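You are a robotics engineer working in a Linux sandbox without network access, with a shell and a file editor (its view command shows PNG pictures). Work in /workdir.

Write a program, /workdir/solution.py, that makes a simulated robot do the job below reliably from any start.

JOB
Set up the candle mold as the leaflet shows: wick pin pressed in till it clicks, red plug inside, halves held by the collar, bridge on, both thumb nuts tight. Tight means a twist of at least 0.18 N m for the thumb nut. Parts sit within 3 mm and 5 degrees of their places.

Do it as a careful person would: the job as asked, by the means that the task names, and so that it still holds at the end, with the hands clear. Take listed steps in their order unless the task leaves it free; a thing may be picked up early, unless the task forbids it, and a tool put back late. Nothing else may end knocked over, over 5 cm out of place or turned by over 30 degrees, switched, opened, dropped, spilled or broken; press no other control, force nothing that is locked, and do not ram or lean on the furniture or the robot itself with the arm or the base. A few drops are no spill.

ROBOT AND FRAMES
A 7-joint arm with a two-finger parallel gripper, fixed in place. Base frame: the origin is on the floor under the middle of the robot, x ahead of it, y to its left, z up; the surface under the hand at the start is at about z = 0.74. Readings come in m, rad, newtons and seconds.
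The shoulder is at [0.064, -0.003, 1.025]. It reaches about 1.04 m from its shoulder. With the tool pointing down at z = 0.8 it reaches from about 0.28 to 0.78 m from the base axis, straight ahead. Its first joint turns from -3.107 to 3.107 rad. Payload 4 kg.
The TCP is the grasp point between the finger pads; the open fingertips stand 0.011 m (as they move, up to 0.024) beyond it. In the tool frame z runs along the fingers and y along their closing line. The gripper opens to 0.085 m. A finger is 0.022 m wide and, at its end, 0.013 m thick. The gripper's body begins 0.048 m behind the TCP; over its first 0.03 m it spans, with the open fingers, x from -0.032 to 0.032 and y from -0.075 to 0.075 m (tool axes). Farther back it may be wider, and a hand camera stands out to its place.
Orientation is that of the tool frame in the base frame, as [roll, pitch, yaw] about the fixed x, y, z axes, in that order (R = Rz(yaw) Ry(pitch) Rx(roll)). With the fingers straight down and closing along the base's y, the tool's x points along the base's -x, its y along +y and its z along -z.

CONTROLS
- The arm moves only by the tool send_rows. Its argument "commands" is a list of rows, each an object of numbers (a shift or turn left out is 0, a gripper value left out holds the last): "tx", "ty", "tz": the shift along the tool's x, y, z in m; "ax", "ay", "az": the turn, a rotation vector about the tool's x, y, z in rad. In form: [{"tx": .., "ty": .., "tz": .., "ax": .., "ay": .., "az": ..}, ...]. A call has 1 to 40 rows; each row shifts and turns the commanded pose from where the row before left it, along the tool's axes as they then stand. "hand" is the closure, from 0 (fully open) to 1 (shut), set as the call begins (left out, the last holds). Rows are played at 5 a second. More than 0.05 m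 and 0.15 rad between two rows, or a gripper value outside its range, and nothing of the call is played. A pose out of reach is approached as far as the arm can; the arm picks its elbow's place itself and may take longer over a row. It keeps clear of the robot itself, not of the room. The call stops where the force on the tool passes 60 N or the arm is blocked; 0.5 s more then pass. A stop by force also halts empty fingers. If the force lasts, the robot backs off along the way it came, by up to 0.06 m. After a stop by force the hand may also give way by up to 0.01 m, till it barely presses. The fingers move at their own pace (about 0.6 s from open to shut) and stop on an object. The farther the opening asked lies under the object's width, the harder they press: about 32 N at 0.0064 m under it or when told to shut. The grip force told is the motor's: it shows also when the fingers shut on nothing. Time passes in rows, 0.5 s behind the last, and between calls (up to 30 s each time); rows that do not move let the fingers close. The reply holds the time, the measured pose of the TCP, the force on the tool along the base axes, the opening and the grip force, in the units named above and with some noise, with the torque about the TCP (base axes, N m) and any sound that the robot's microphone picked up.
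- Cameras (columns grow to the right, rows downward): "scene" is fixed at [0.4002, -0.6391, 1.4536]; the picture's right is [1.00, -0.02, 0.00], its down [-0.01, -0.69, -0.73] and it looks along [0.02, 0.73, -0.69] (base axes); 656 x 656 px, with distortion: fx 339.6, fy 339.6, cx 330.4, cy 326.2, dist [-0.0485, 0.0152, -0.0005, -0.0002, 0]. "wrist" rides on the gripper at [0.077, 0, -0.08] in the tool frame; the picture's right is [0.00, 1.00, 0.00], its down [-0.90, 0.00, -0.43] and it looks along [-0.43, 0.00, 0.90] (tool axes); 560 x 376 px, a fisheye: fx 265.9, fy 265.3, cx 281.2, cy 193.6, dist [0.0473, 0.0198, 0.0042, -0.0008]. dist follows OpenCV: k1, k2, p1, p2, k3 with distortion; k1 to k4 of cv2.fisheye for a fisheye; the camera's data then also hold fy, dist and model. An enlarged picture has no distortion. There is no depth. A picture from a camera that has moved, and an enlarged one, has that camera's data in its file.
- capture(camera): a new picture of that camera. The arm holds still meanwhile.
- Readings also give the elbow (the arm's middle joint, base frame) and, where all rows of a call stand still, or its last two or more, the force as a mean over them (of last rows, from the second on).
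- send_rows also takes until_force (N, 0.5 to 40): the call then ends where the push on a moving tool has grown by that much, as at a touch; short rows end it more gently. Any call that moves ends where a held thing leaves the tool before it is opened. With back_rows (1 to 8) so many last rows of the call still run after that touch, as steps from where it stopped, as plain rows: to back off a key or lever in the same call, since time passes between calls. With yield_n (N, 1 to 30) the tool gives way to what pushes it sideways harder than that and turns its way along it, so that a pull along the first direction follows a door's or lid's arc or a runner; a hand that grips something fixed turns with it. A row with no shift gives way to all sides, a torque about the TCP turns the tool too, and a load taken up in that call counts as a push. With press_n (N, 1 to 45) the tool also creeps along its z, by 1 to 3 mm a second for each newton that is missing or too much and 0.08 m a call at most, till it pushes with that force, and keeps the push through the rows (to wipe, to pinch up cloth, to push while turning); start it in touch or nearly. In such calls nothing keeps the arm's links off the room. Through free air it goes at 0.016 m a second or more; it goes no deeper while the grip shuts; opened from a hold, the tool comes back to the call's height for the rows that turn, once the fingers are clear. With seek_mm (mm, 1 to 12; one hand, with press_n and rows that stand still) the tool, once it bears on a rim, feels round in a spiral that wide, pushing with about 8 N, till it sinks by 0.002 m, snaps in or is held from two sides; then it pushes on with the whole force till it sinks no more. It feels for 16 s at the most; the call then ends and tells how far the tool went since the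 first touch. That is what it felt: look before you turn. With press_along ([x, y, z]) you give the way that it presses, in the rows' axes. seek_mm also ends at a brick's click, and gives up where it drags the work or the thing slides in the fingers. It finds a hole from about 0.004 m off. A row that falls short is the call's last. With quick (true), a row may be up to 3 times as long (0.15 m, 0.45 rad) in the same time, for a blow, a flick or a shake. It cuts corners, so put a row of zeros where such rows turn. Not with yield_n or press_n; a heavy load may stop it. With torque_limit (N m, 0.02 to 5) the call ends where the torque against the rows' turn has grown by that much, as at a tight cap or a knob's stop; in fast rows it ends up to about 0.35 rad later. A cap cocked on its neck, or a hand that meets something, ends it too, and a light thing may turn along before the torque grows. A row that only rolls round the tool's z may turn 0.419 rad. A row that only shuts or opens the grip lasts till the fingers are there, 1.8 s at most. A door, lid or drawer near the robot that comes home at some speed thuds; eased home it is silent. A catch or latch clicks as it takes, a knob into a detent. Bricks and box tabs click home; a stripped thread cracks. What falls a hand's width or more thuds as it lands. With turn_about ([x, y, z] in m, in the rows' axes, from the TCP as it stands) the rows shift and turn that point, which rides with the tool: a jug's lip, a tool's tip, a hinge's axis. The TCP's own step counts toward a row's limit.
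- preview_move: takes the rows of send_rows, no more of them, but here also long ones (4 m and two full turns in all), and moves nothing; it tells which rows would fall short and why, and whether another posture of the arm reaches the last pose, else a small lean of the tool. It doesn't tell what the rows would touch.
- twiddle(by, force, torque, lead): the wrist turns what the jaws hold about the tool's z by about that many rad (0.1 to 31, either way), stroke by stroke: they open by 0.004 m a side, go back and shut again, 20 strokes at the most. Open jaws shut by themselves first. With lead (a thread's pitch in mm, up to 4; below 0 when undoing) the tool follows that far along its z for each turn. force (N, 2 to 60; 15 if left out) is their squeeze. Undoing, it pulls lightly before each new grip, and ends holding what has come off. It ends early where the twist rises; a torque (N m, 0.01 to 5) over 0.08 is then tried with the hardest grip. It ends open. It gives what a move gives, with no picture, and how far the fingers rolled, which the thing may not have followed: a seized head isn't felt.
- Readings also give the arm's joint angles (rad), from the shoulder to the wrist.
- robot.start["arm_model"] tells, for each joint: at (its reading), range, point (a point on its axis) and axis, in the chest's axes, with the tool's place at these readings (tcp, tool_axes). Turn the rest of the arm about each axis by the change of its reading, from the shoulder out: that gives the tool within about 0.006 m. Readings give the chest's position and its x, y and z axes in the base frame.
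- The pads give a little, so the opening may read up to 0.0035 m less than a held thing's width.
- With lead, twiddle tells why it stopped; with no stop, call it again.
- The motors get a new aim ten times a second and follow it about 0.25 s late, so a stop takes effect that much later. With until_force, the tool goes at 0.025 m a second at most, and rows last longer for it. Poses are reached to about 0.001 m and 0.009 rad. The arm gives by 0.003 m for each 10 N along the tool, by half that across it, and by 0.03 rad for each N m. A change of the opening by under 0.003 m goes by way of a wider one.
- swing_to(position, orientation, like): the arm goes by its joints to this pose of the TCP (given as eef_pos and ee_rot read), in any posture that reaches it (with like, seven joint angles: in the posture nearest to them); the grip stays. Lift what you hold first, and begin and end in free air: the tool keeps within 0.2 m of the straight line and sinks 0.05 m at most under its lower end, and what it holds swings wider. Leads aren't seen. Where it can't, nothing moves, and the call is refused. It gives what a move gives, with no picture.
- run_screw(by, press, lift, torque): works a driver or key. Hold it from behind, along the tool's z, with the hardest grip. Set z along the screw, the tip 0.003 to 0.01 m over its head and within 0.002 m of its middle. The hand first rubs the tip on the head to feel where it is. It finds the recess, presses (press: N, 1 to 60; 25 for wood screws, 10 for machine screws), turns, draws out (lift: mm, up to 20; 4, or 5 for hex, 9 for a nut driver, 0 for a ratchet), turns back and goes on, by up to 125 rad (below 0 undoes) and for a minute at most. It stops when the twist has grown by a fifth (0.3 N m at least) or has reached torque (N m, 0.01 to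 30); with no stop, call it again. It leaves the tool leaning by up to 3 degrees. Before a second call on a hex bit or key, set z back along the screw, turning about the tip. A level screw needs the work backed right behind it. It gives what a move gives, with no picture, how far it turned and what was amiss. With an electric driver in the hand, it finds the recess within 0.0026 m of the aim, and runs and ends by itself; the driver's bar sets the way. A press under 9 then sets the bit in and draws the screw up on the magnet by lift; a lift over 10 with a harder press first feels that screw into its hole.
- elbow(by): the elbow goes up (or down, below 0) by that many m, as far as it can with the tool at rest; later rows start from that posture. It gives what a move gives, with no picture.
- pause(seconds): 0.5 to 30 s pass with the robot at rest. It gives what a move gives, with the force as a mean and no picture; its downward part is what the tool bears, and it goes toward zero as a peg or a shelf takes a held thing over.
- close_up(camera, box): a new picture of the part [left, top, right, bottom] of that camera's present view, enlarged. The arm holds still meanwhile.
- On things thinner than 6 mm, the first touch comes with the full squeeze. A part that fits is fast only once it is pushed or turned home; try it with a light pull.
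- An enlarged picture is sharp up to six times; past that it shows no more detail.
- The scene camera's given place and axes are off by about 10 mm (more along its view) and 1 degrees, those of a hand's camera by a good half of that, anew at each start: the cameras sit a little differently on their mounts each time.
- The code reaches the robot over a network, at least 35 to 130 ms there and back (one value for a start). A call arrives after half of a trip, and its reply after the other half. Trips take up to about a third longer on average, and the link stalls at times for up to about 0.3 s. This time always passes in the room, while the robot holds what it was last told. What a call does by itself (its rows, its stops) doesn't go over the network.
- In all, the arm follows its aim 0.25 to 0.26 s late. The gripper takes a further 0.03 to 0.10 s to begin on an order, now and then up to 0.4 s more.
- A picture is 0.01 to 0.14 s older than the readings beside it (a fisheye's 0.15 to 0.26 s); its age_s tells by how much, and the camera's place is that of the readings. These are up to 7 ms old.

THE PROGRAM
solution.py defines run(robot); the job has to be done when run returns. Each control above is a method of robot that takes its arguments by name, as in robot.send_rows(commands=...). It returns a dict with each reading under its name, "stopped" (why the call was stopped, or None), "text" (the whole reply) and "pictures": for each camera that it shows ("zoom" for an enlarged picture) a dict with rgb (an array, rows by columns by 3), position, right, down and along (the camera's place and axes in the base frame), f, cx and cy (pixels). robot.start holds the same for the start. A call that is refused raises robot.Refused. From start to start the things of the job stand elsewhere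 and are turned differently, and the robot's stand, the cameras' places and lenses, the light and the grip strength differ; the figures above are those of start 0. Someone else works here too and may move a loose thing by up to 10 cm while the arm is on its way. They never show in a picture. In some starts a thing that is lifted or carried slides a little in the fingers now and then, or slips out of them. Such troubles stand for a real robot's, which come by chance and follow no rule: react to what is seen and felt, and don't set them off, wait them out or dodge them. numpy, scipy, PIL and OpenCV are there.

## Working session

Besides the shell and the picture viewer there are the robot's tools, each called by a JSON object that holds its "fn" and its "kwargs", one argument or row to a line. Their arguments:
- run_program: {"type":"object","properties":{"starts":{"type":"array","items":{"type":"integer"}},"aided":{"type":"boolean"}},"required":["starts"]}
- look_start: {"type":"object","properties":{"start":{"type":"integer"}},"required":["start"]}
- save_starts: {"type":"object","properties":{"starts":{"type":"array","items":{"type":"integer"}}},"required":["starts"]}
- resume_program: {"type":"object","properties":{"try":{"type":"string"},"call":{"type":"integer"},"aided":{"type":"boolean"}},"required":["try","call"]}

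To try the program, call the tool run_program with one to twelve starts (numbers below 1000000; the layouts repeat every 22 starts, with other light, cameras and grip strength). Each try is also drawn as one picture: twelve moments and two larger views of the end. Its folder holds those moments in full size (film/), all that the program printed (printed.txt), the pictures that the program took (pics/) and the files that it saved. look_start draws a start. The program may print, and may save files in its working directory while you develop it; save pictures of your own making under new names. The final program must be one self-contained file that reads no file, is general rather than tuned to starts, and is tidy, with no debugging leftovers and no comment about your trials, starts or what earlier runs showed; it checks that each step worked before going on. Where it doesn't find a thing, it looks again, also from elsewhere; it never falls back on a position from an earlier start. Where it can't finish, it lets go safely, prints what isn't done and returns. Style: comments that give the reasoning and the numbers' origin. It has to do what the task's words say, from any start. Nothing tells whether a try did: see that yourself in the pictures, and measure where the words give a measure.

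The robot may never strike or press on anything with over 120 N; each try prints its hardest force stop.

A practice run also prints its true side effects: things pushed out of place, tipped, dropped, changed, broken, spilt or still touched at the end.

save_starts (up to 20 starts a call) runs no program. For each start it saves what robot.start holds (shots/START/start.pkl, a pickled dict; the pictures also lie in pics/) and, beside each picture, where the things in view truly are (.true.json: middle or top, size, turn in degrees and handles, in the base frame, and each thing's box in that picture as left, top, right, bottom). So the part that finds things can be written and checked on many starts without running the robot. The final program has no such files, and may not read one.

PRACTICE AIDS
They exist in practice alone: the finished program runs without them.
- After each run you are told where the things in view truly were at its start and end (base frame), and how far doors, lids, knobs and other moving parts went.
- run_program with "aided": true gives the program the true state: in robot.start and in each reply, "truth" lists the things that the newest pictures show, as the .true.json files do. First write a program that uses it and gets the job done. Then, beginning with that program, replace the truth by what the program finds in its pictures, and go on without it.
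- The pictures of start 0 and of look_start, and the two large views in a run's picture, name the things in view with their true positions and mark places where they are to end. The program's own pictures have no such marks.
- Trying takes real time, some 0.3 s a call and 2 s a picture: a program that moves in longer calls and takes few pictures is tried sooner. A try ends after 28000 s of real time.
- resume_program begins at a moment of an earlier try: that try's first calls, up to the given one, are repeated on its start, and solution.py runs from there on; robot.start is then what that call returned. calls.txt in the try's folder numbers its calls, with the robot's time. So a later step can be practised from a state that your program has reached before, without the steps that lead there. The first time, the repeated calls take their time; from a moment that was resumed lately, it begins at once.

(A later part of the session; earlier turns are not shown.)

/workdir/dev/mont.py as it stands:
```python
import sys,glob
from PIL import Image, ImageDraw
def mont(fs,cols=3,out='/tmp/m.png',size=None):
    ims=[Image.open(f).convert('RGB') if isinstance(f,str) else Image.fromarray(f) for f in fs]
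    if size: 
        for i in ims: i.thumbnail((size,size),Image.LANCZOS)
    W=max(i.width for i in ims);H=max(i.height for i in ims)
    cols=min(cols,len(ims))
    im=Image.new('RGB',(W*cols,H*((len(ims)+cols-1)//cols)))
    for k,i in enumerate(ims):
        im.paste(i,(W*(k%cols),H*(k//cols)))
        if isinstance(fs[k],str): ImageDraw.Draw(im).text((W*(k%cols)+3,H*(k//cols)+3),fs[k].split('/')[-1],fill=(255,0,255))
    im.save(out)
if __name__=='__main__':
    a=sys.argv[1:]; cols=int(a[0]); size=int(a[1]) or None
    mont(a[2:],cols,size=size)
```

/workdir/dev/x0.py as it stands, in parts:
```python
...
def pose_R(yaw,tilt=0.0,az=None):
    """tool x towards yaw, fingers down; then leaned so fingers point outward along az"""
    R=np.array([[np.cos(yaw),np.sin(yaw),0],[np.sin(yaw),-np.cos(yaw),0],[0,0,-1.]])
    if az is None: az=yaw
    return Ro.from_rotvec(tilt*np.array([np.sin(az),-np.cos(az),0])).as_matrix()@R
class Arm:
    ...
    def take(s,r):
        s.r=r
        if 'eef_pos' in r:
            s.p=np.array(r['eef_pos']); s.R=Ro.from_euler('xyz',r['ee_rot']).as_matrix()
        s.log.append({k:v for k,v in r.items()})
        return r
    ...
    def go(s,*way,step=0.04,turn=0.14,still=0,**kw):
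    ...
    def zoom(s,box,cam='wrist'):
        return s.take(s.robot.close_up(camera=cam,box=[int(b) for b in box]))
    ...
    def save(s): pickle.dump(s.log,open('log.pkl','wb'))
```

View /tmp/m.png

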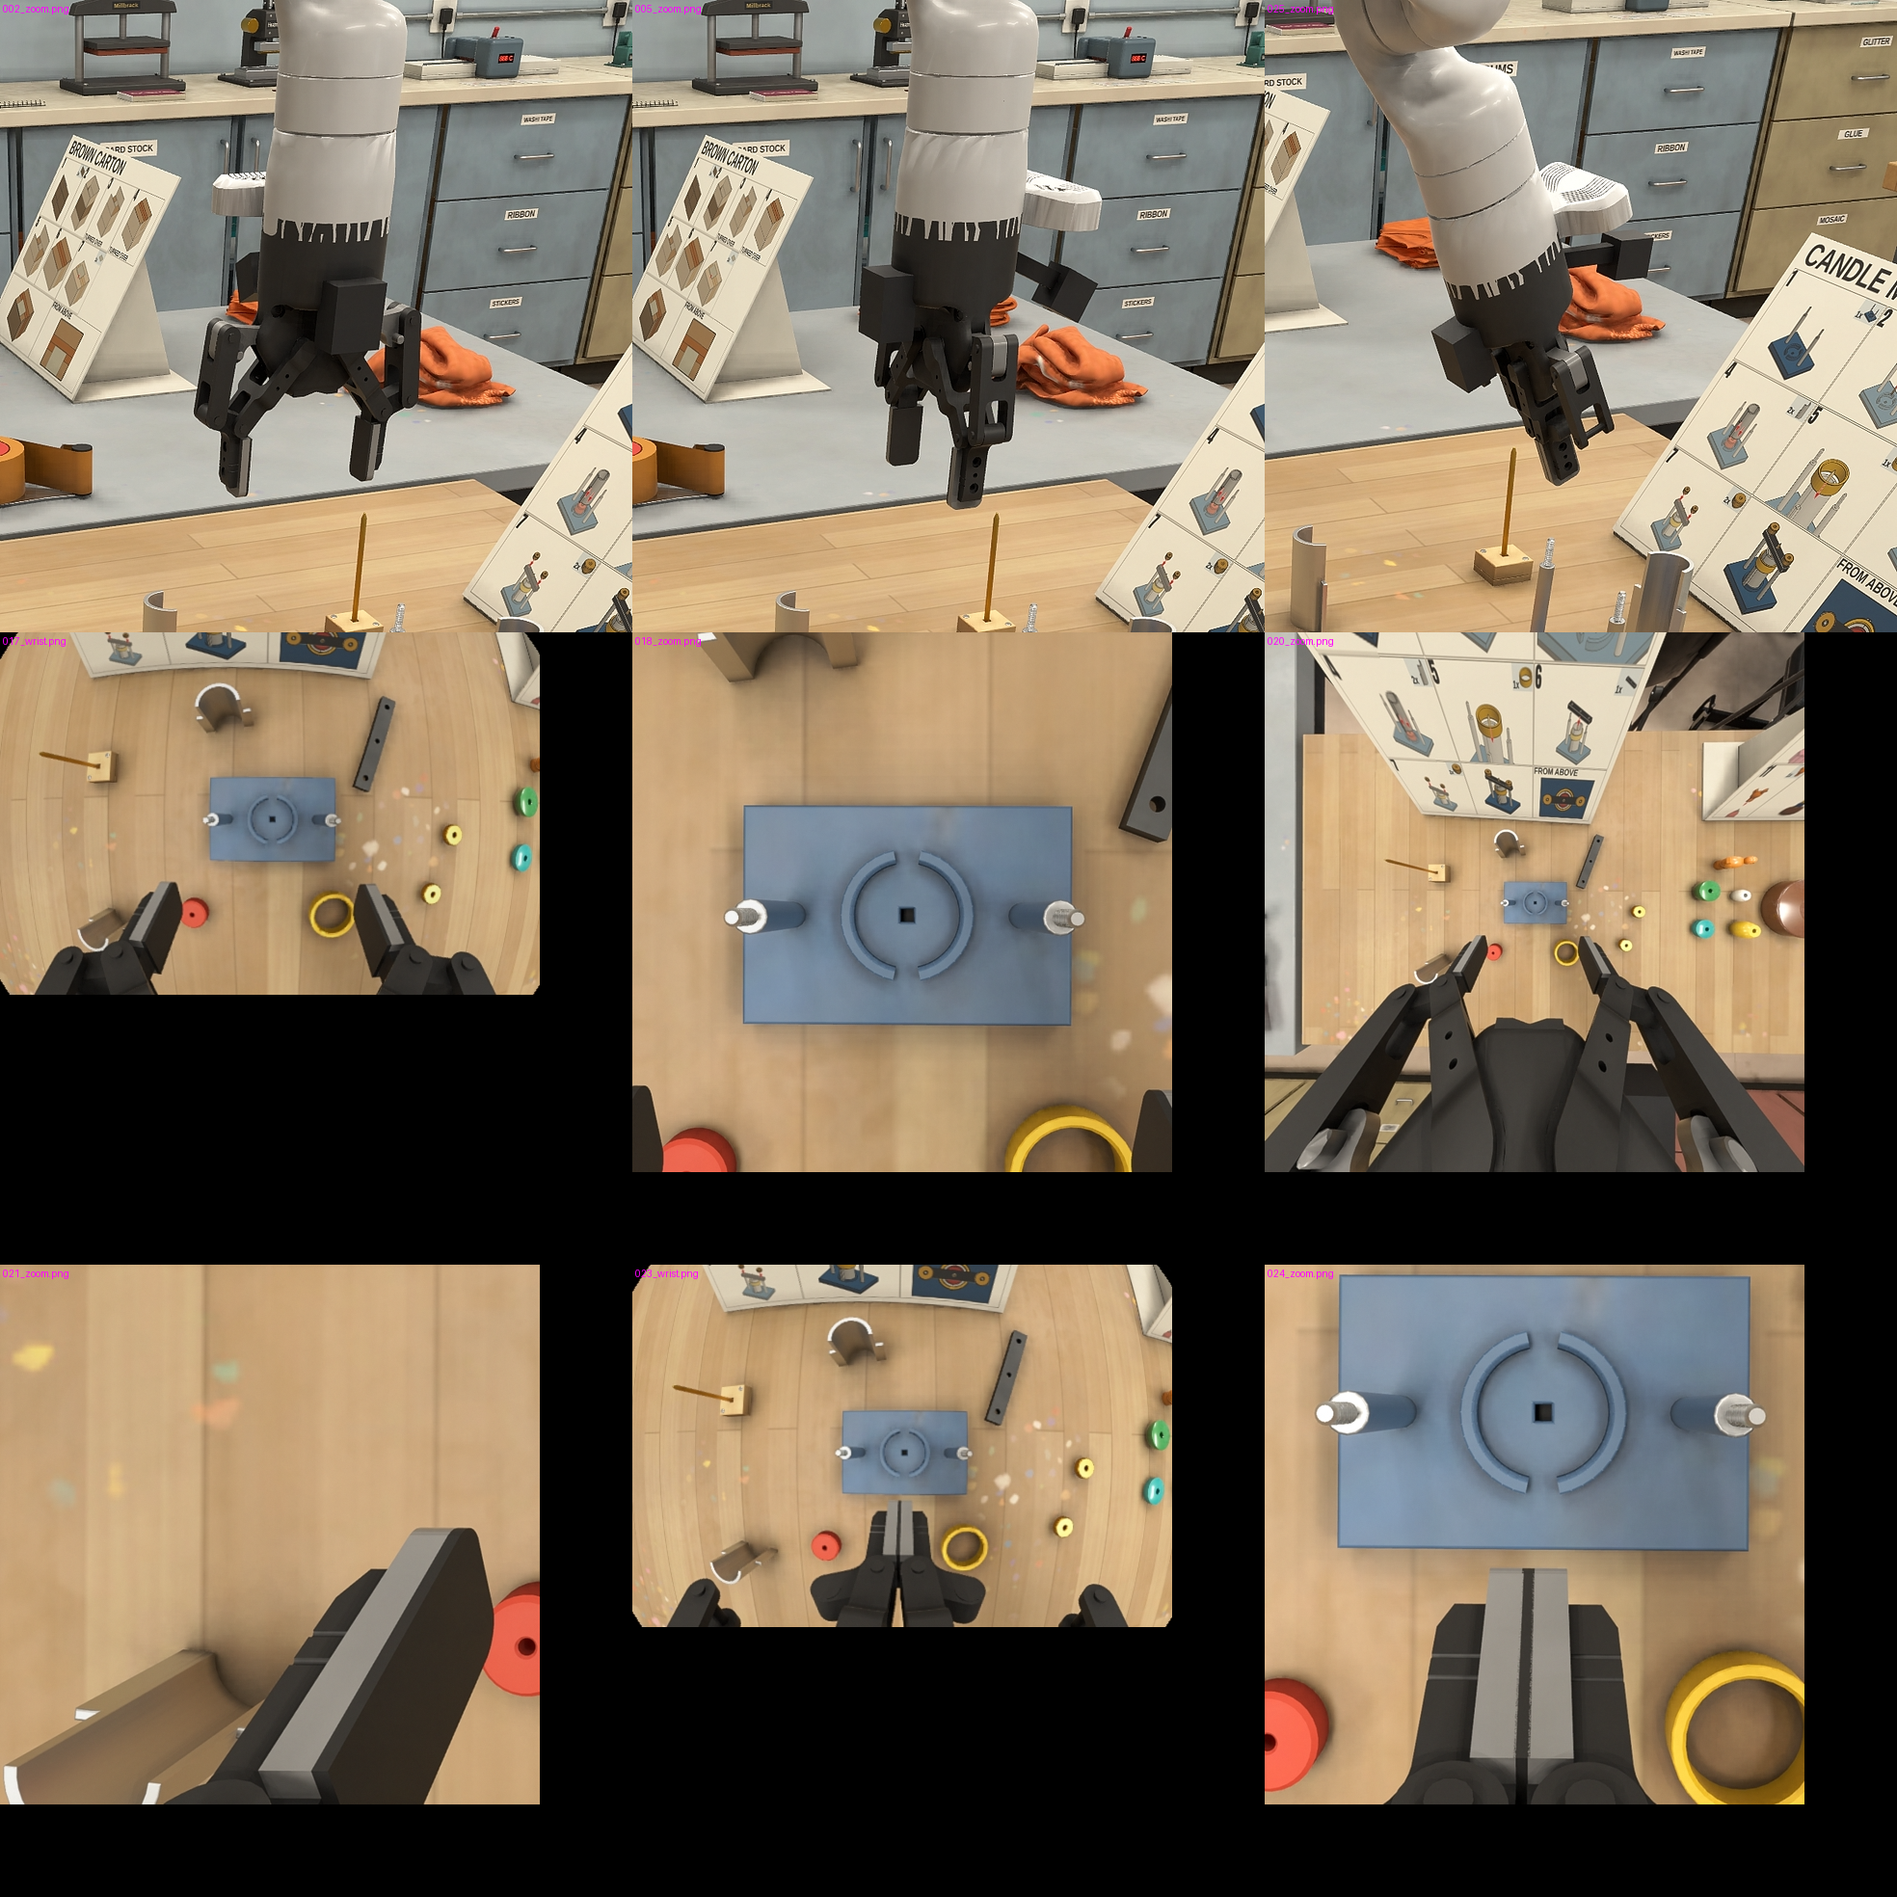

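```bash
cd /workdir/dev && cat >> x0.py <<'E'
MOUNT_P=np.array([0.077,0,-0.0794]); MOUNT_R=Ro.from_euler('xyz',[-0.445,0,np.pi/2]).as_matrix()
def fish(P,p,R):
    c=(R@MOUNT_R).T@(np.array(P)-p-R@MOUNT_P)
    th=np.arctan2(np.hypot(c[0],c[1]),c[2]); k=[0.0473,0.0198,0.0042,-0.0008]
    d=th*(1+k[0]*th**2+k[1]*th**4+k[2]*th**6+k[3]*th**8); r=np.hypot(c[0],c[1])+1e-12
    return np.array([281.2+265.9*d*c[0]/r,193.6+265.3*d*c[1]/r]),np.linalg.norm(c)
def view_pose(P,dist,yaw,tilt=0.0,az=None,up=0.1):
    R=pose_R(yaw,tilt,az); ray=R@MOUNT_R@np.array([0,-np.sin(up),np.cos(up)])
    return np.array(P)-dist*ray-R@MOUNT_P,R
def shoot(a,P,size):
    uv,d=fish(P,a.p,a.R); h=max(47,265.9*size/d/2)
    u=np.clip(uv[0],h,560-h); v=np.clip(uv[1],h,376-h)
    return a.zoom([u-h,v-h,u+h,v+h])
def truth(robot):
    T={}
    for t in robot.start['truth']: T.setdefault(t['name'],[]).append(t)
    return T
E
cat > e2.py <<'E'
def run(robot):
    a=Arm(robot); T=truth(robot); print(T.keys())
    F=np.array([0.64,0.22,0.79])
    P=np.array([0.5,0.2,1.0])
    a.go((P,pose_R(np.pi*0.75)))
    for yaw,tilt,az in [(2.6,0,0),(2.0,0,0),(1.57,0,0),(1.57,0.445,1.57),(0.8,0.3,0),(0,0.2,0),(0,0.445,0),(0,0.9,0),(-0.8,0.3,0),(-1.57,0.445,-1.57),(-1.57,0,0),(-2.2,0,0),(-2.2,0.4,0)]:
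        a.go(view_pose(F,0.27,yaw,tilt,az),still=3)
        a.take(robot.pause(seconds=0.5))
        shoot(a,F,0.19)
        shoot(a,F-[0,0,0.03],0.09)
    for name in ('mold plug','mold half','mold collar','wick bridge','thumb nut','wick pin'):
        t=T[name][-1]; C=np.array(t['centre'])
        for yaw,tilt,az in [(-1.2,0,0),(0,0.445,0),(0,0.9,0),(1.2,0,0)]:
            if np.hypot(C[0],C[1])>0.72: tilt=max(tilt,0.45); az=np.arctan2(C[1],C[0])
            p,R=view_pose(C,0.25,yaw,tilt,az)
            p[2]=max(p[2],0.9)
            a.go((p,R),still=3)
            a.take(robot.pause(seconds=0.5))
            shoot(a,C,max(t['size'])*1.25)
    a.save()
E
cat x0.py e2.py > ../solution.py
```

```text
(no output)
```

{"fn": "run_program", "kwargs": {
  "starts": [2],
  "aided": true
}}

```text
start 2: the program ran to its end; ended at 153 s after 125 calls; force stops 0; side effects: none; picture: runs/005_start2/film.png
truly, at the start (base frame, m): mold plug middle [0.519, 0.32, 0.749], turned 5.0 degrees; mold half middle [0.767, 0.276, 0.78], turned 7.0 degrees; mold half middle [0.496, 0.427, 0.78], turned 174.0 degrees; mold collar middle [0.521, 0.144, 0.749], turned -87.0 degrees; wick bridge middle [0.74, 0.087, 0.746], turned 160.0 degrees; wick pin middle [0.709, 0.456, 0.804], turned 180.0 degrees; thumb nut middle [0.54, 0.003, 0.748], turned -38.0 degrees; thumb nut middle [0.62, -0.027, 0.748], turned -89.0 degrees; mold foot middle [0.64, 0.22, 0.799], turned -90.0 degrees
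truly, at the end (base frame, m): mold plug middle [0.519, 0.32, 0.749], turned 5.0 degrees; mold half middle [0.767, 0.276, 0.78], turned 7.0 degrees; mold half middle [0.496, 0.427, 0.78], turned 174.0 degrees; mold collar middle [0.521, 0.144, 0.749], turned -87.0 degrees; wick bridge middle [0.74, 0.087, 0.746], turned 160.0 degrees; wick pin middle [0.709, 0.456, 0.804], turned 180.0 degrees; thumb nut middle [0.54, 0.003, 0.748], turned -38.0 degrees; thumb nut middle [0.62, -0.027, 0.748], turned -89.0 degrees; mold foot middle [0.64, 0.22, 0.799], turned -90.0 degrees; leaflet middle [0.943, 0.289, 0.873], turned -93.0 degrees; clay bowl bead middle [0.67, -0.185, 0.751], turned -70.0 degrees; clay wheel bead middle [0.58, -0.185, 0.748], turned -70.0 degrees
, -0.972] [-0.1, 0.1, 0.5] 71.0
go err [-0.0066 -0.0124 -0.0011] [ 0.011  -0.0039  0.0378] None [2.093, 0.915, 1.103, 2.002, 0.248, 0.304, -1.539] [-0.4, -0.2, -0.8] 74.1
go err [-0.007  -0.0089 -0.0004] [ 0.0133 -0.0043  0.036 ] None [0.628, 0.812, -0.328, 1.026, 0.239, 1.325, 0.321] [0.6, -0.1, 1.8] 78.6
go err [ 0.0026 -0.0072 -0.0035] [ 0.0071 -0.0042  0.034 ] None [0.438, 0.553, 0.267, 1.613, -0.175, 0.993, -1.279] [-0.2, 0.5, 0.1] 84.6
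go err [ 0.0036 -0.0095 -0.0026] [0.0096 0.0002 0.0366] None [0.613, 0.271, 0.218, 2.241, 0.415, 0.236, -0.766] [-0.2, 0.3, -0.3] 89.0
go err [ 0.0332 -0.0101 -0.0036] [0.0068 0.2351 0.0402] None [1.454, 0.408, 1.14, 2.531, 0.525, -0.234, -0.986] [-0.2, 0.4, -0.3] 91.9
go err [ 0.0305 -0.0063 -0.0319] [0.0089 0.2377 0.0375] None [-0.173, 1.018, -0.974, 1.208, 0.651, 1.482, 0.511] [-0.3, 0.2, -0.4] 97.8
go err [ 0.0276 -0.0001 -0.068 ] [0.0062 0.2392 0.0402] None [-0.093, 0.885, -0.349, 1.276, 0.304, 0.817, -1.461] [0.4, 0.0, 0.3] 103.8
go err [ 0.0269  0.0001 -0.0694] [0.0033 0.2387 0.033 ] None [-0.202, 0.958, -0.634, 1.25, 0.618, 0.897, -0.473] [-0.4, 0.1, 0.8] 107.9
go err [ 0.0292 -0.0022 -0.0558] [0.0091 0.2423 0.0346] None [0.187, 0.642, 0.154, 1.986, 0.82, -0.215, -0.941] [-0.4, 0.1, -0.1] 111.4
go err [ 0.0269 -0.0007 -0.0682] [0.008  0.241  0.0324] None [-0.323, 1.077, -0.984, 1.257, 0.967, 1.045, 0.525] [0.4, 0.0, -0.7] 116.0
go err [ 0.0332 -0.0021 -0.0574] [0.0064 0.2339 0.037 ] None [-0.218, 1.108, -0.515, 0.773, 0.433, 1.576, -1.302] [0.3, -1.0, 0.3] 121.9
go err [ 0.0343 -0.004  -0.0418] [0.0083 0.2352 0.0349] None [-0.597, 0.784, -0.86, 1.682, 0.803, 0.815, -0.546] [-0.2, -0.3, -0.6] 126.3
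go err [ 0.036  -0.0071 -0.0279] [0.0097 0.2381 0.0363] None [-0.792, 0.609, -0.874, 2.309, 2.292, 0.422, -2.018] [0.6, -0.3, -1.0] 130.8
go err [ 0.033  -0.0019 -0.0563] [0.007  0.2374 0.0343] None [0.131, 1.077, 0.506, 0.801, 2.74, -1.578, -1.681] [0.0, 0.3, -0.7] 135.7
go err [ 0.0152 -0.1888 -0.0753] [-0.1167  0.1581  1.0827] None [0.588, 1.225, 1.306, 0.873, 1.754, -1.766, -3.06] [-0.2, -0.3, 0.6] 140.2
go err [ 0.0076 -0.1883 -0.076 ] [-0.1203  0.1588  1.077 ] None [0.602, 1.201, 1.257, 0.883, 1.806, -1.737, -1.876] [-0.1, 1.1, 0.0] 144.4
go err [ 0.0568 -0.2202 -0.0671] [-0.112   0.1551  1.0788] None [0.316, 1.246, 1.023, 1.03, 1.595, -1.81, -1.548] [-0.5, -0.3, 0.0] 147.5
go err [ 0.0043 -0.1966 -0.0753] [-0.1172  0.1591  1.0805] None [0.614, 1.176, 1.223, 0.932, 1.845, -1.714, -0.651] [-1.1, -0.1, 0.6] 151.9
```

```bash
cd /workdir; d=$(ls -d runs/* | tail -1); cd $d/pics; ls *zoom.png | wc -l; python3 ../../../dev/mont.py 5 380 $(ls *zoom.png | head -26 | awk 'NR%2==1')
```

```text
50
```

View /tmp/m.png

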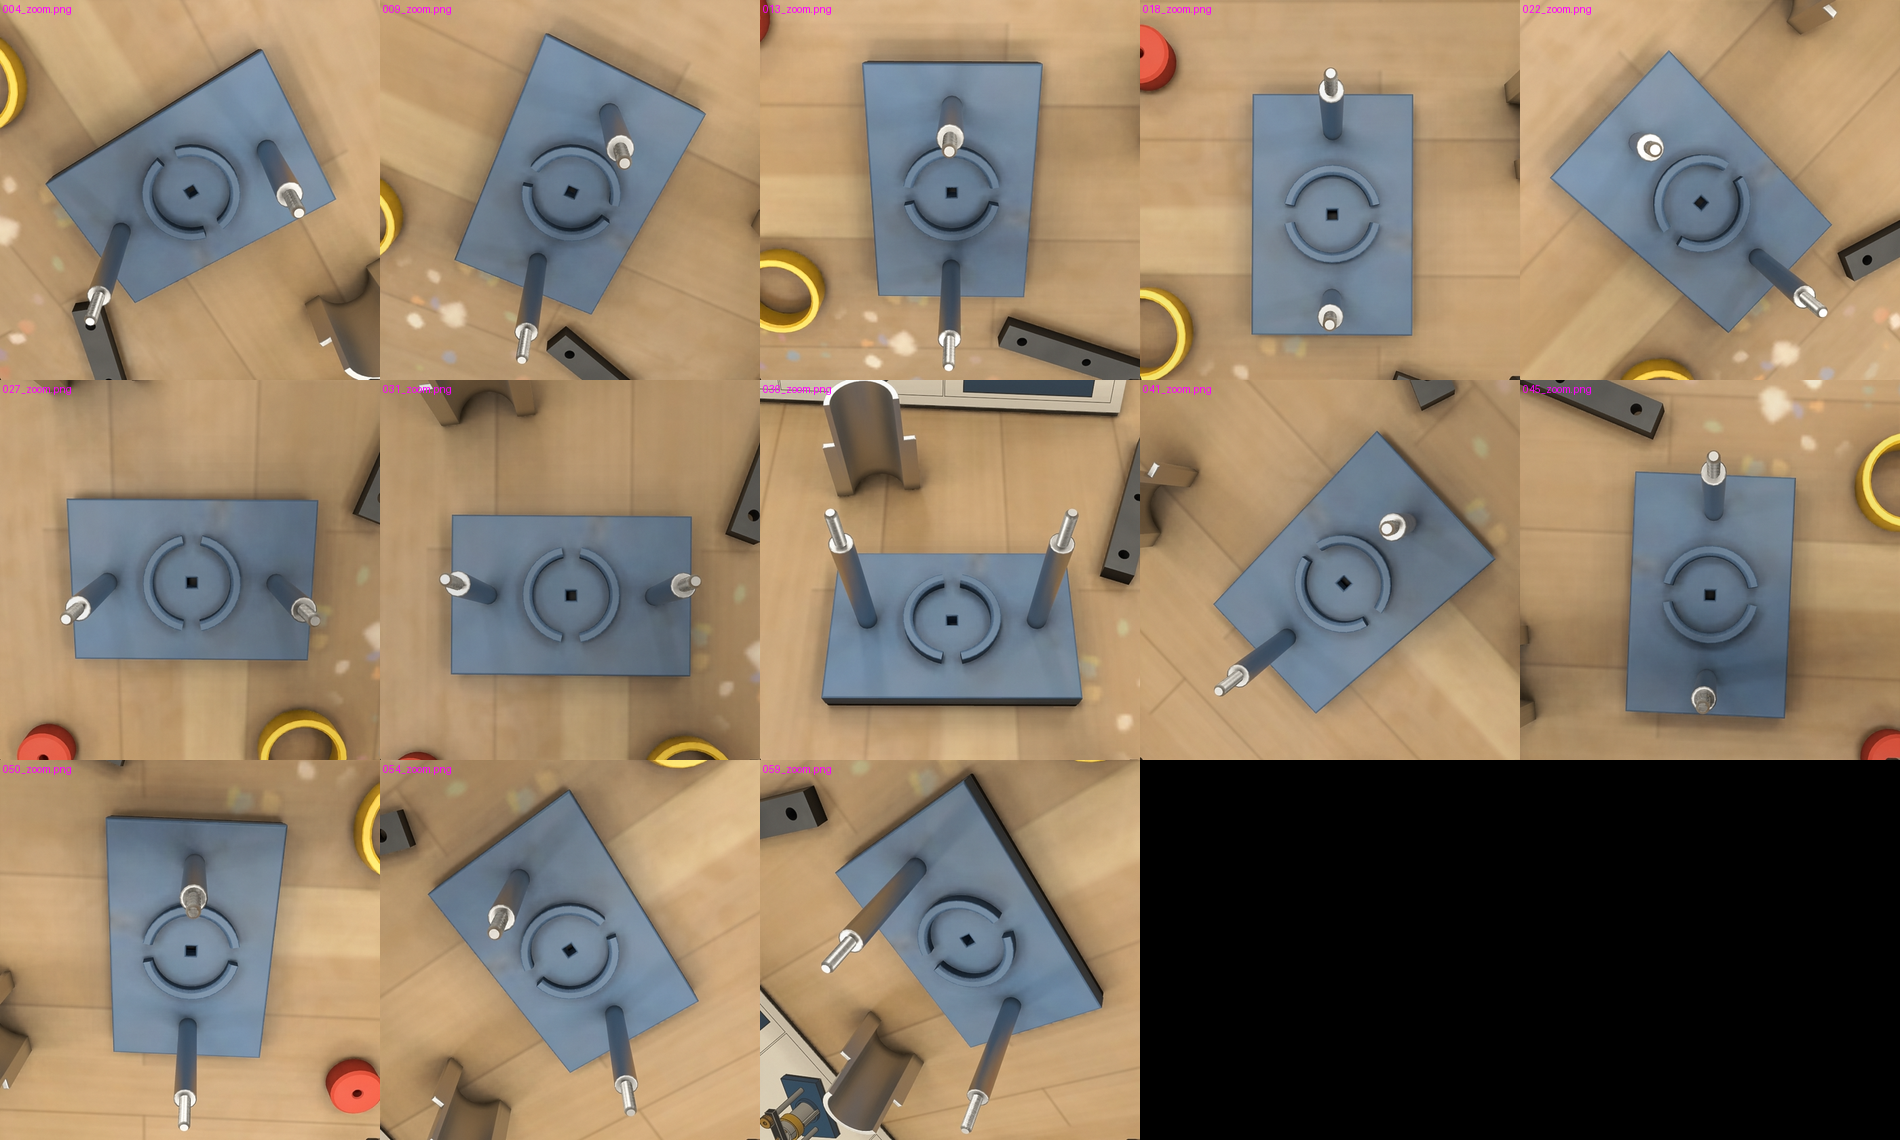

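```bash
cd /workdir/runs/005_start2; head -24 printed.txt | cut -c1-170; python3 -c "
import pickle, numpy as np
from scipy.spatial.transform import Rotation as Ro
np.set_printoptions(precision=4,suppress=True,linewidth=200)
L=pickle.load(open('log.pkl','rb'))
n=0
for r in L:
    if 'eef_pos' in r:
        p=np.array(r['eef_pos']);R=Ro.from_euler('xyz',r['ee_rot']).as_matrix()
        ex=[l for l in r['text'].split('\n') if l.split(':')[0] not in ('t','eef_pos','ee_rot','ft_force','moment','gripper_width','grip_force','joint angles','elbow','chest position','chest axes') and 'joints allow' not in l]
        if ex: print(r['t'],ex)
    elif r.get('pictures'):
        w=r['pictures']['zoom'];C=np.array([w['right'],w['down'],w['along']]).T
        n+=1
        if n%2 and n<32: print(R.T@(w['position']-p),Ro.from_matrix(R.T@C).as_euler('xyz'))
"; cd pics; python3 ../../../dev/mont.py 6 320 $(ls *zoom.png | tail -24)
```

```text
dict_keys(['mold plug', 'mold half', 'mold collar', 'wick bridge', 'wick pin', 'thumb nut', 'mold foot'])
go err [0.0002 0.0002 0.0005] [ 0.0003  0.0025 -0.0002] None [0.297, 0.464, -0.199, 1.414, 0.091, 1.274, 1.854] [-0.2, 0.0, 0.1] 1.8
go err [-0.      0.0002 -0.0007] [-0.0051 -0.0016  0.002 ] None [0.29, 0.812, -0.23, 0.915, 0.173, 1.433, 2.129] [-0.4, 0.3, 0.4] 3.8
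go err [0.0003 0.001  0.0001] [-0.0041  0.0043 -0.    ] None [0.344, 0.831, -0.11, 0.857, 0.084, 1.463, 1.573] [-0.2, -0.3, 0.0] 7.2
go err [ 0.0004  0.0001 -0.0005] [-0.      0.0036  0.002 ] None [0.384, 0.843, 0.005, 0.827, -0.003, 1.475, 1.192] [-1.0, 1.2, -0.2] 10.4
go err [0.     0.001  0.0002] [ 0.004   0.0014 -0.0013] None [-0.066, 0.754, -0.215, 1.159, -0.321, 1.216, 1.587] [0.2, 0.1, 0.5] 13.6
go err [-0.      0.0006  0.0005] [-0.004   0.0007 -0.0023] None [0.709, 0.553, 0.375, 1.463, -0.094, 0.883, 0.436] [0.2, -1.1, -0.8] 17.4
go err [ 0.0003  0.0002 -0.0003] [-0.0035  0.001   0.0013] None [0.698, 0.656, 0.524, 1.279, -0.281, 1.094, -0.192] [0.1, 0.3, -0.2] 21.0
go err [ 0.0004  0.0007 -0.    ] [-0.0033  0.005   0.0025] None [0.972, 0.499, 0.67, 1.717, -0.211, 0.621, -0.278] [0.3, -0.5, -0.6] 23.9
go err [ 0.0005  0.0008 -0.0004] [ 0.001   0.003  -0.0058] None [1.513, 0.67, 1.0, 2.325, -0.248, -0.281, -0.574] [0.5, 0.6, -0.3] 27.2
go err [-0.0005  0.0003 -0.0004] [-0.0058  0.0024 -0.0024] None [0.972, 0.641, 0.904, 1.511, -0.513, 0.946, -0.801] [0.3, -0.2, 0.1] 31.3
go err [-0.0019 -0.0031 -0.0004] [ 0.0101 -0.004   0.034 ] None [0.686, 1.232, 1.012, 0.154, -0.553, 2.011, -1.943] [0.0, -0.8, 0.4] 34.7
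go err [ 0.0007 -0.0027 -0.0003] [ 0.0082 -0.0084  0.034 ] None [0.682, 0.902, 0.941, 0.942, -0.696, 1.552, -1.506] [0.7, 0.2, -0.4] 38.2
go err [ 0.0005 -0.0031 -0.0005] [ 0.0111 -0.0085  0.034 ] None [0.738, 0.922, 1.063, 0.986, -0.782, 1.576, -2.087] [0.6, 0.4, 0.4] 41.7
go err [ 0.0006 -0.0058 -0.0013] [ 0.0128 -0.0074  0.0356] None [1.276, 0.749, 1.358, 1.789, -0.951, 0.89, -1.789] [0.6, -0.4, -0.2] 44.8
go err [-0.0029 -0.007  -0.0005] [ 0.0149 -0.0075  0.0339] None [1.084, 0.84, 0.991, 1.37, -0.717, 1.293, -1.229] [0.9, -0.4, -0.5] 48.8
go err [-0.0028 -0.0093 -0.0005] [ 0.0124 -0.0088  0.0369] None [1.484, 0.569, 0.906, 1.955, -0.361, 0.461, -0.415] [-0.8, 0.0, 0.1] 53.1
go err [-0.0026 -0.012  -0.0011] [ 0.014  -0.0019  0.0347] None [2.056, 0.855, 1.215, 2.316, -0.449, -0.031, -0.719] [-0.3, -0.1, 1.1] 56.2
go err [-0.0038 -0.0062 -0.0006] [ 0.0133 -0.0045  0.032 ] None [0.641, 0.698, 0.065, 1.311, -0.056, 1.122, 0.665] [0.1, 0.2, 0.4] 60.7
go err [-0.0067 -0.008   0.0001] [ 0.012  -0.0055  0.034 ] None [1.044, 0.812, 0.634, 1.094, -0.461, 1.358, -1.641] [-0.1, -0.5, 1.0] 66.6
go err [-0.0067 -0.0102 -0.0001] [ 0.0105 -0.0048  0.038 ] None [1.433, 0.583, 0.592, 1.672, 0.059, 0.681, -0.972] [-0.1, 0.1, 0.5] 71.0
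go err [-0.0066 -0.0124 -0.0011] [ 0.011  -0.0039  0.0378] None [2.093, 0.915, 1.103, 2.002, 0.248, 0.304, -1.539] [-0.4, -0.2, -0.8] 74.1
go err [-0.007  -0.0089 -0.0004] [ 0.0133 -0.0043  0.036 ] None [0.628, 0.812, -0.328, 1.026, 0.239, 1.325, 0.321] [0.6, -0.1, 1.8] 78.6
go err [ 0.0026 -0.0072 -0.0035] [ 0.0071 -0.0042  0.034 ] None [0.438, 0.553, 0.267, 1.613, -0.175, 0.993, -1.279] [-0.2, 0.5, 0.1] 84.6
3.8 ['mean force: [0.74, 0.09, 0.06]']
4.8 ['mean force: [0.1, -0.1, 0.26]']
[ 0.0775 -0.0002 -0.0791] [-0.4437  0.0018  1.5698]
7.2 ['mean force: [-0.06, -0.3, 0.11]']
8.3 ['mean force: [0.01, 0.1, -0.02]']
[ 0.077  -0.0006 -0.0792] [-0.4439  0.0019  1.5696]
10.4 ['mean force: [0.15, 0.28, -0.19]']
11.5 ['mean force: [-0.21, 0.18, 0.03]']
[ 0.0774 -0.0007 -0.0793] [-0.4446  0.001   1.5696]
13.6 ['mean force: [-0.16, -0.15, -0.07]']
14.7 ['mean force: [0.09, 0.03, -0.14]']
[ 0.0768 -0.0003 -0.0795] [-0.4443 -0.0003  1.5701]
17.4 ['mean force: [-0.13, -0.09, -0.07]']
18.5 ['mean force: [0.11, 0.03, -0.16]']
[ 0.0767 -0.0004 -0.0794] [-0.4437 -0.0016  1.5707]
21.0 ['mean force: [0.14, 0.02, 0.02]']
22.1 ['mean force: [0.02, -0.29, 0.1]']
[ 0.0762 -0.0004 -0.0796] [-0.4436 -0.0016  1.5705]
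23.9 ['mean force: [0.14, -0.23, -0.08]']
25.0 ['mean force: [-0.03, -0.16, -0.07]']
[ 0.076  -0.0001 -0.0796] [-0.4434 -0.0004  1.571 ]
27.2 ['mean force: [-0.03, -0.21, 0.02]']
28.3 ['mean force: [-0.24, -0.11, 0.12]']
[ 0.076  -0.0003 -0.08  ] [-0.4437 -0.001   1.5709]
31.3 ['mean force: [0.0, 0.15, 0.12]']
32.3 ['mean force: [-0.08, 0.22, 0.15]']
[ 0.0765  0.0002 -0.0796] [-0.4456 -0.0012  1.5712]
34.7 ['out of reach, approached as far as the arm can: row 7 (row 7: the arm is stretched; short by 0.004 m and 0.035 rad)']
35.8 ['mean force: [-0.12, -0.16, 0.05]']
[ 0.0765  0.0002 -0.0796] [-0.4453  0.0002  1.5697]
38.2 ['mean force: [-0.15, -0.2, -0.16]']
39.3 ['mean force: [0.02, -0.16, -0.3]']
[ 0.0769  0.0002 -0.0792] [-0.4469 -0.0007  1.57  ]
41.7 ['mean force: [-0.3, 0.05, -0.09]']
42.7 ['mean force: [0.15, 0.23, -0.22]']
[ 0.0773  0.0003 -0.0793] [-0.4469  0.0019  1.5691]
44.8 ['mean force: [-0.28, -0.09, -0.01]']
45.9 ['mean force: [0.16, -0.02, -0.07]']
[ 0.0772  0.0005 -0.0797] [-0.4462  0.0015  1.571 ]
48.8 ['mean force: [0.24, 0.12, -0.06]']
49.9 ['mean force: [0.02, 0.0, 0.03]']
[ 0.0764  0.0003 -0.0792] [-0.4454 -0.0011  1.5705]
53.1 ['mean force: [0.09, -0.18, -0.09]']
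54.2 ['mean force: [0.0, -0.31, 0.17]']
56.2 ['mean force: [-0.34, -0.05, 0.18]']
57.3 ['mean force: [-0.08, -0.2, -0.06]']
[ 0.0762 -0.0004 -0.08  ] [-0.4441 -0.0024  1.5708]
60.7 ['mean force: [0.27, 0.11, 0.13]']
61.8 ['mean force: [0.05, 0.12, 0.23]']
66.6 ['mean force: [0.19, -0.23, 0.25]']
67.7 ['mean force: [0.35, -0.04, 0.02]']
[ 0.0763  0.0001 -0.0794] [-0.4445  0.0003  1.5708]
71.0 ['mean force: [-0.01, 0.0, 0.05]']
72.0 ['mean force: [0.04, 0.31, 0.0]']
74.1 ['mean force: [0.0, -0.2, 0.28]']
75.1 ['mean force: [-0.06, 0.13, -0.01]']
78.6 ['mean force: [-0.02, 0.09, 0.46]']
79.7 ['mean force: [-0.11, 0.01, -0.04]']
84.6 ['mean force: [0.16, -0.05, -0.08]']
85.6 ['mean force: [0.02, 0.18, -0.18]']
89.0 ['mean force: [0.22, 0.13, -0.15]']
90.0 ['mean force: [-0.13, -0.01, -0.07]']
91.9 ['out of reach, approached as far as the arm can: row 3 (row 3: joint 4 at its end (1 is at the shoulder); short by 0.014 m and 0.122 rad)']
93.0 ['mean force: [-0.01, -0.02, -0.21]']
97.8 ['mean force: [-0.23, -0.06, 0.11]']
98.9 ['mean force: [-0.03, -0.11, -0.01]']
103.8 ['mean force: [0.29, -0.03, -0.15]']
104.8 ['mean force: [0.13, -0.36, 0.19]']
107.9 ['mean force: [-0.27, 0.01, 0.06]']
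108.9 ['mean force: [0.09, -0.24, 0.29]']
111.4 ['mean force: [-0.18, -0.08, 0.19]']
112.5 ['mean force: [-0.31, 0.07, -0.05]']
116.0 ['mean force: [0.17, -0.15, 0.05]']
117.1 ['mean force: [-0.32, 0.09, -0.09]']
121.9 ['mean force: [-0.22, 0.09, -0.35]']
123.0 ['mean force: [0.12, -0.03, 0.03]']
126.3 ['mean force: [0.02, 0.04, 0.13]']
127.3 ['mean force: [-0.34, 0.06, -0.23]']
130.8 ['mean force: [-0.2, 0.15, 0.07]']
131.8 ['mean force: [0.1, -0.26, 0.09]']
135.7 ['mean force: [0.08, 0.06, 0.4]']
136.8 ['mean force: [0.08, 0.02, 0.05]']
140.2 ['out of reach, approached as far as the arm can: row 11 (row 11: joint 7 at its end (1 is at the shoulder); short by 0.019 m and 0.105 rad)']
141.3 ['mean force: [0.06, -0.06, 0.19]']
144.4 ['mean force: [-0.16, 0.11, -0.13]']
145.5 ['mean force: [0.15, -0.01, 0.03]']
147.5 ['mean force: [-0.12, -0.1, -0.09]']
148.6 ['mean force: [-0.2, -0.05, 0.13]']
151.9 ['mean force: [-0.09, -0.13, 0.01]']
152.9 ['mean force: [0.06, 0.01, 0.18]']
```

View /tmp/m.png

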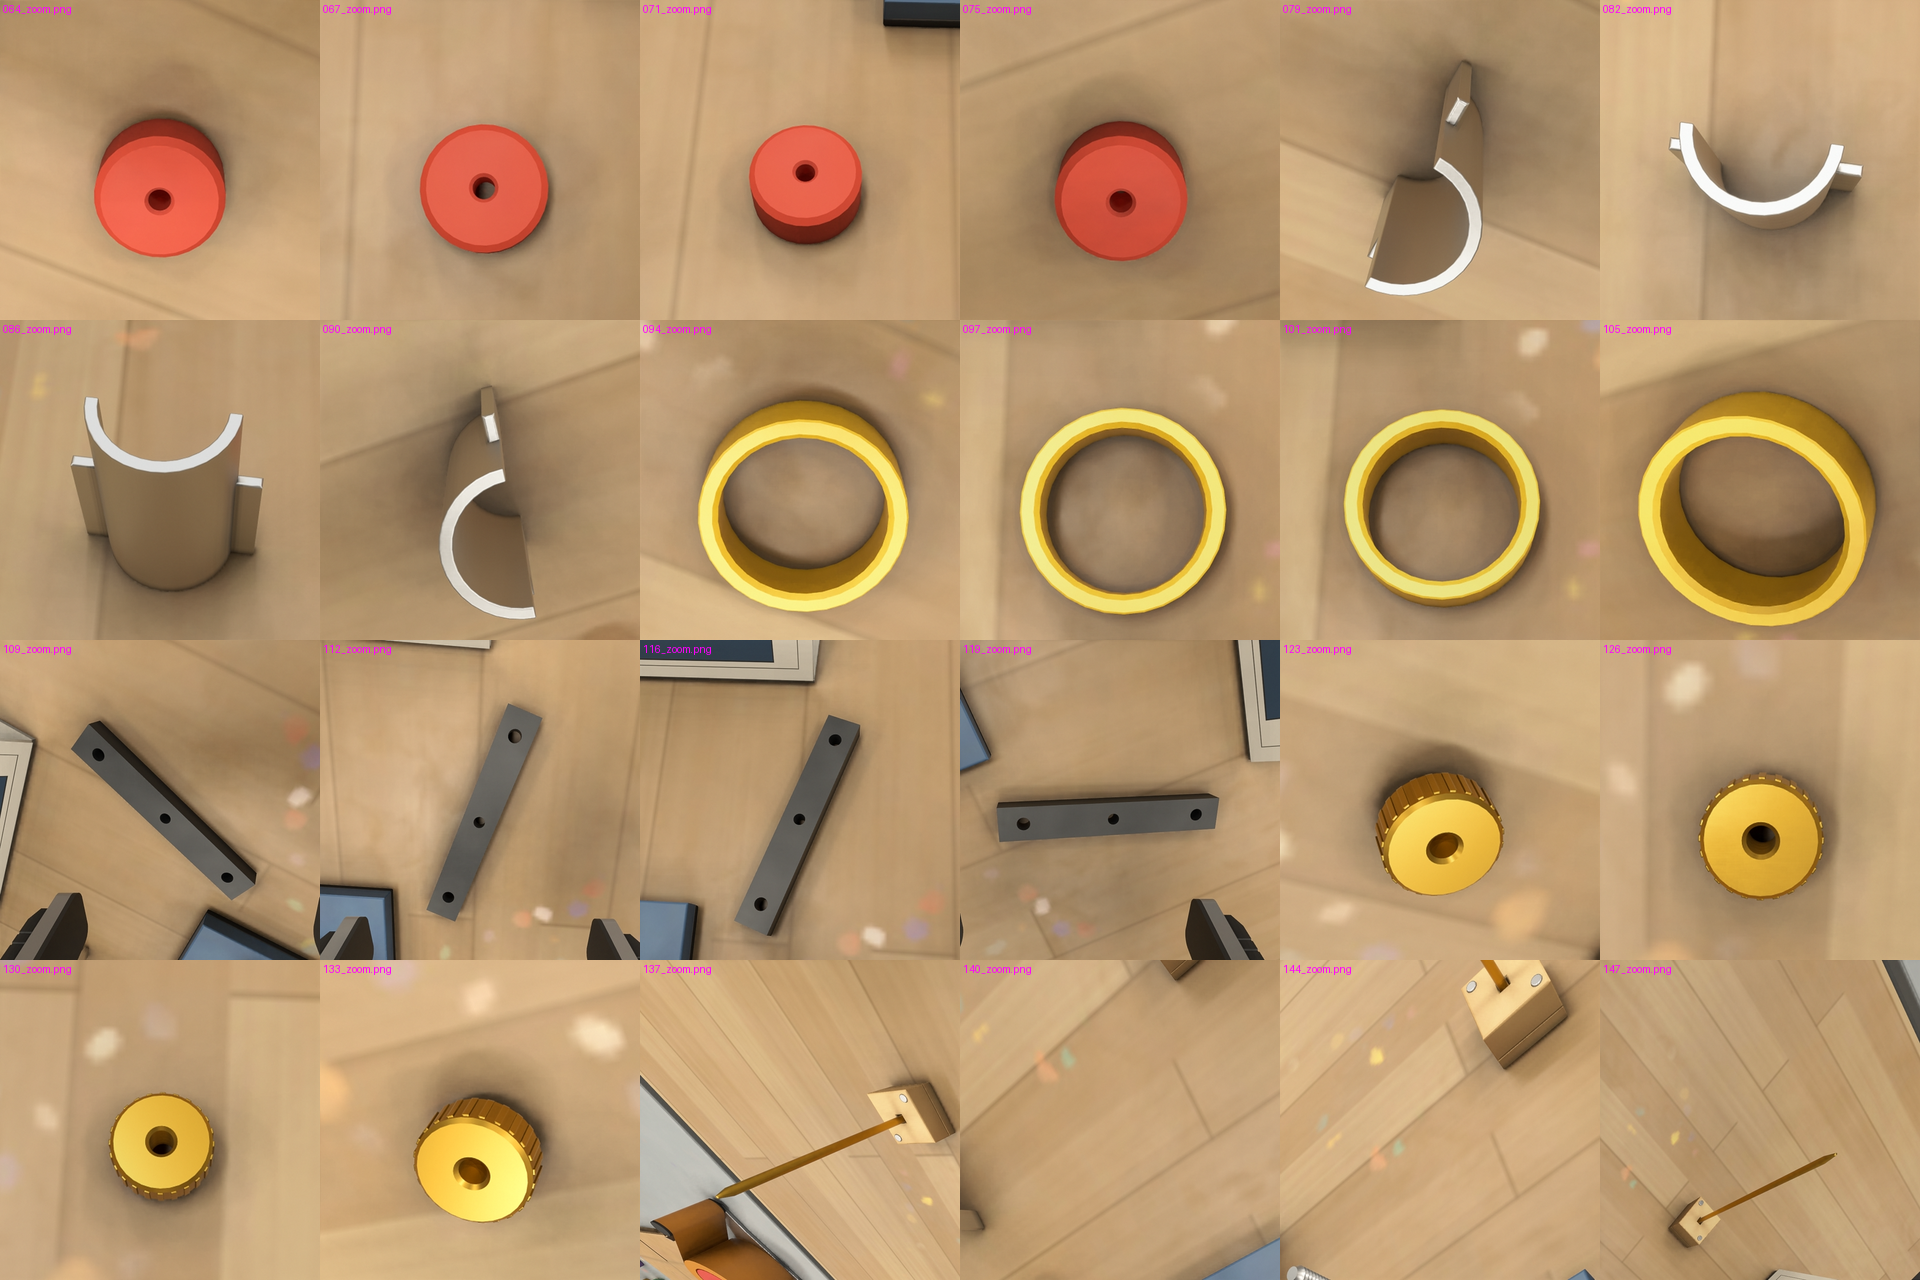

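```bash
cd /workdir/runs/005_start2/pics; python3 -c "
import cv2,numpy as np
a=cv2.imread('037_zoom.png');b=cv2.imread('036_zoom.png');c=cv2.imread('055_zoom.png')
b=cv2.resize(b[160:440,60:340],(560,560),interpolation=cv2.INTER_CUBIC)
cv2.imwrite('/tmp/m.png',np.hstack([a,b,c]))
"
```

```text
(no output)
```

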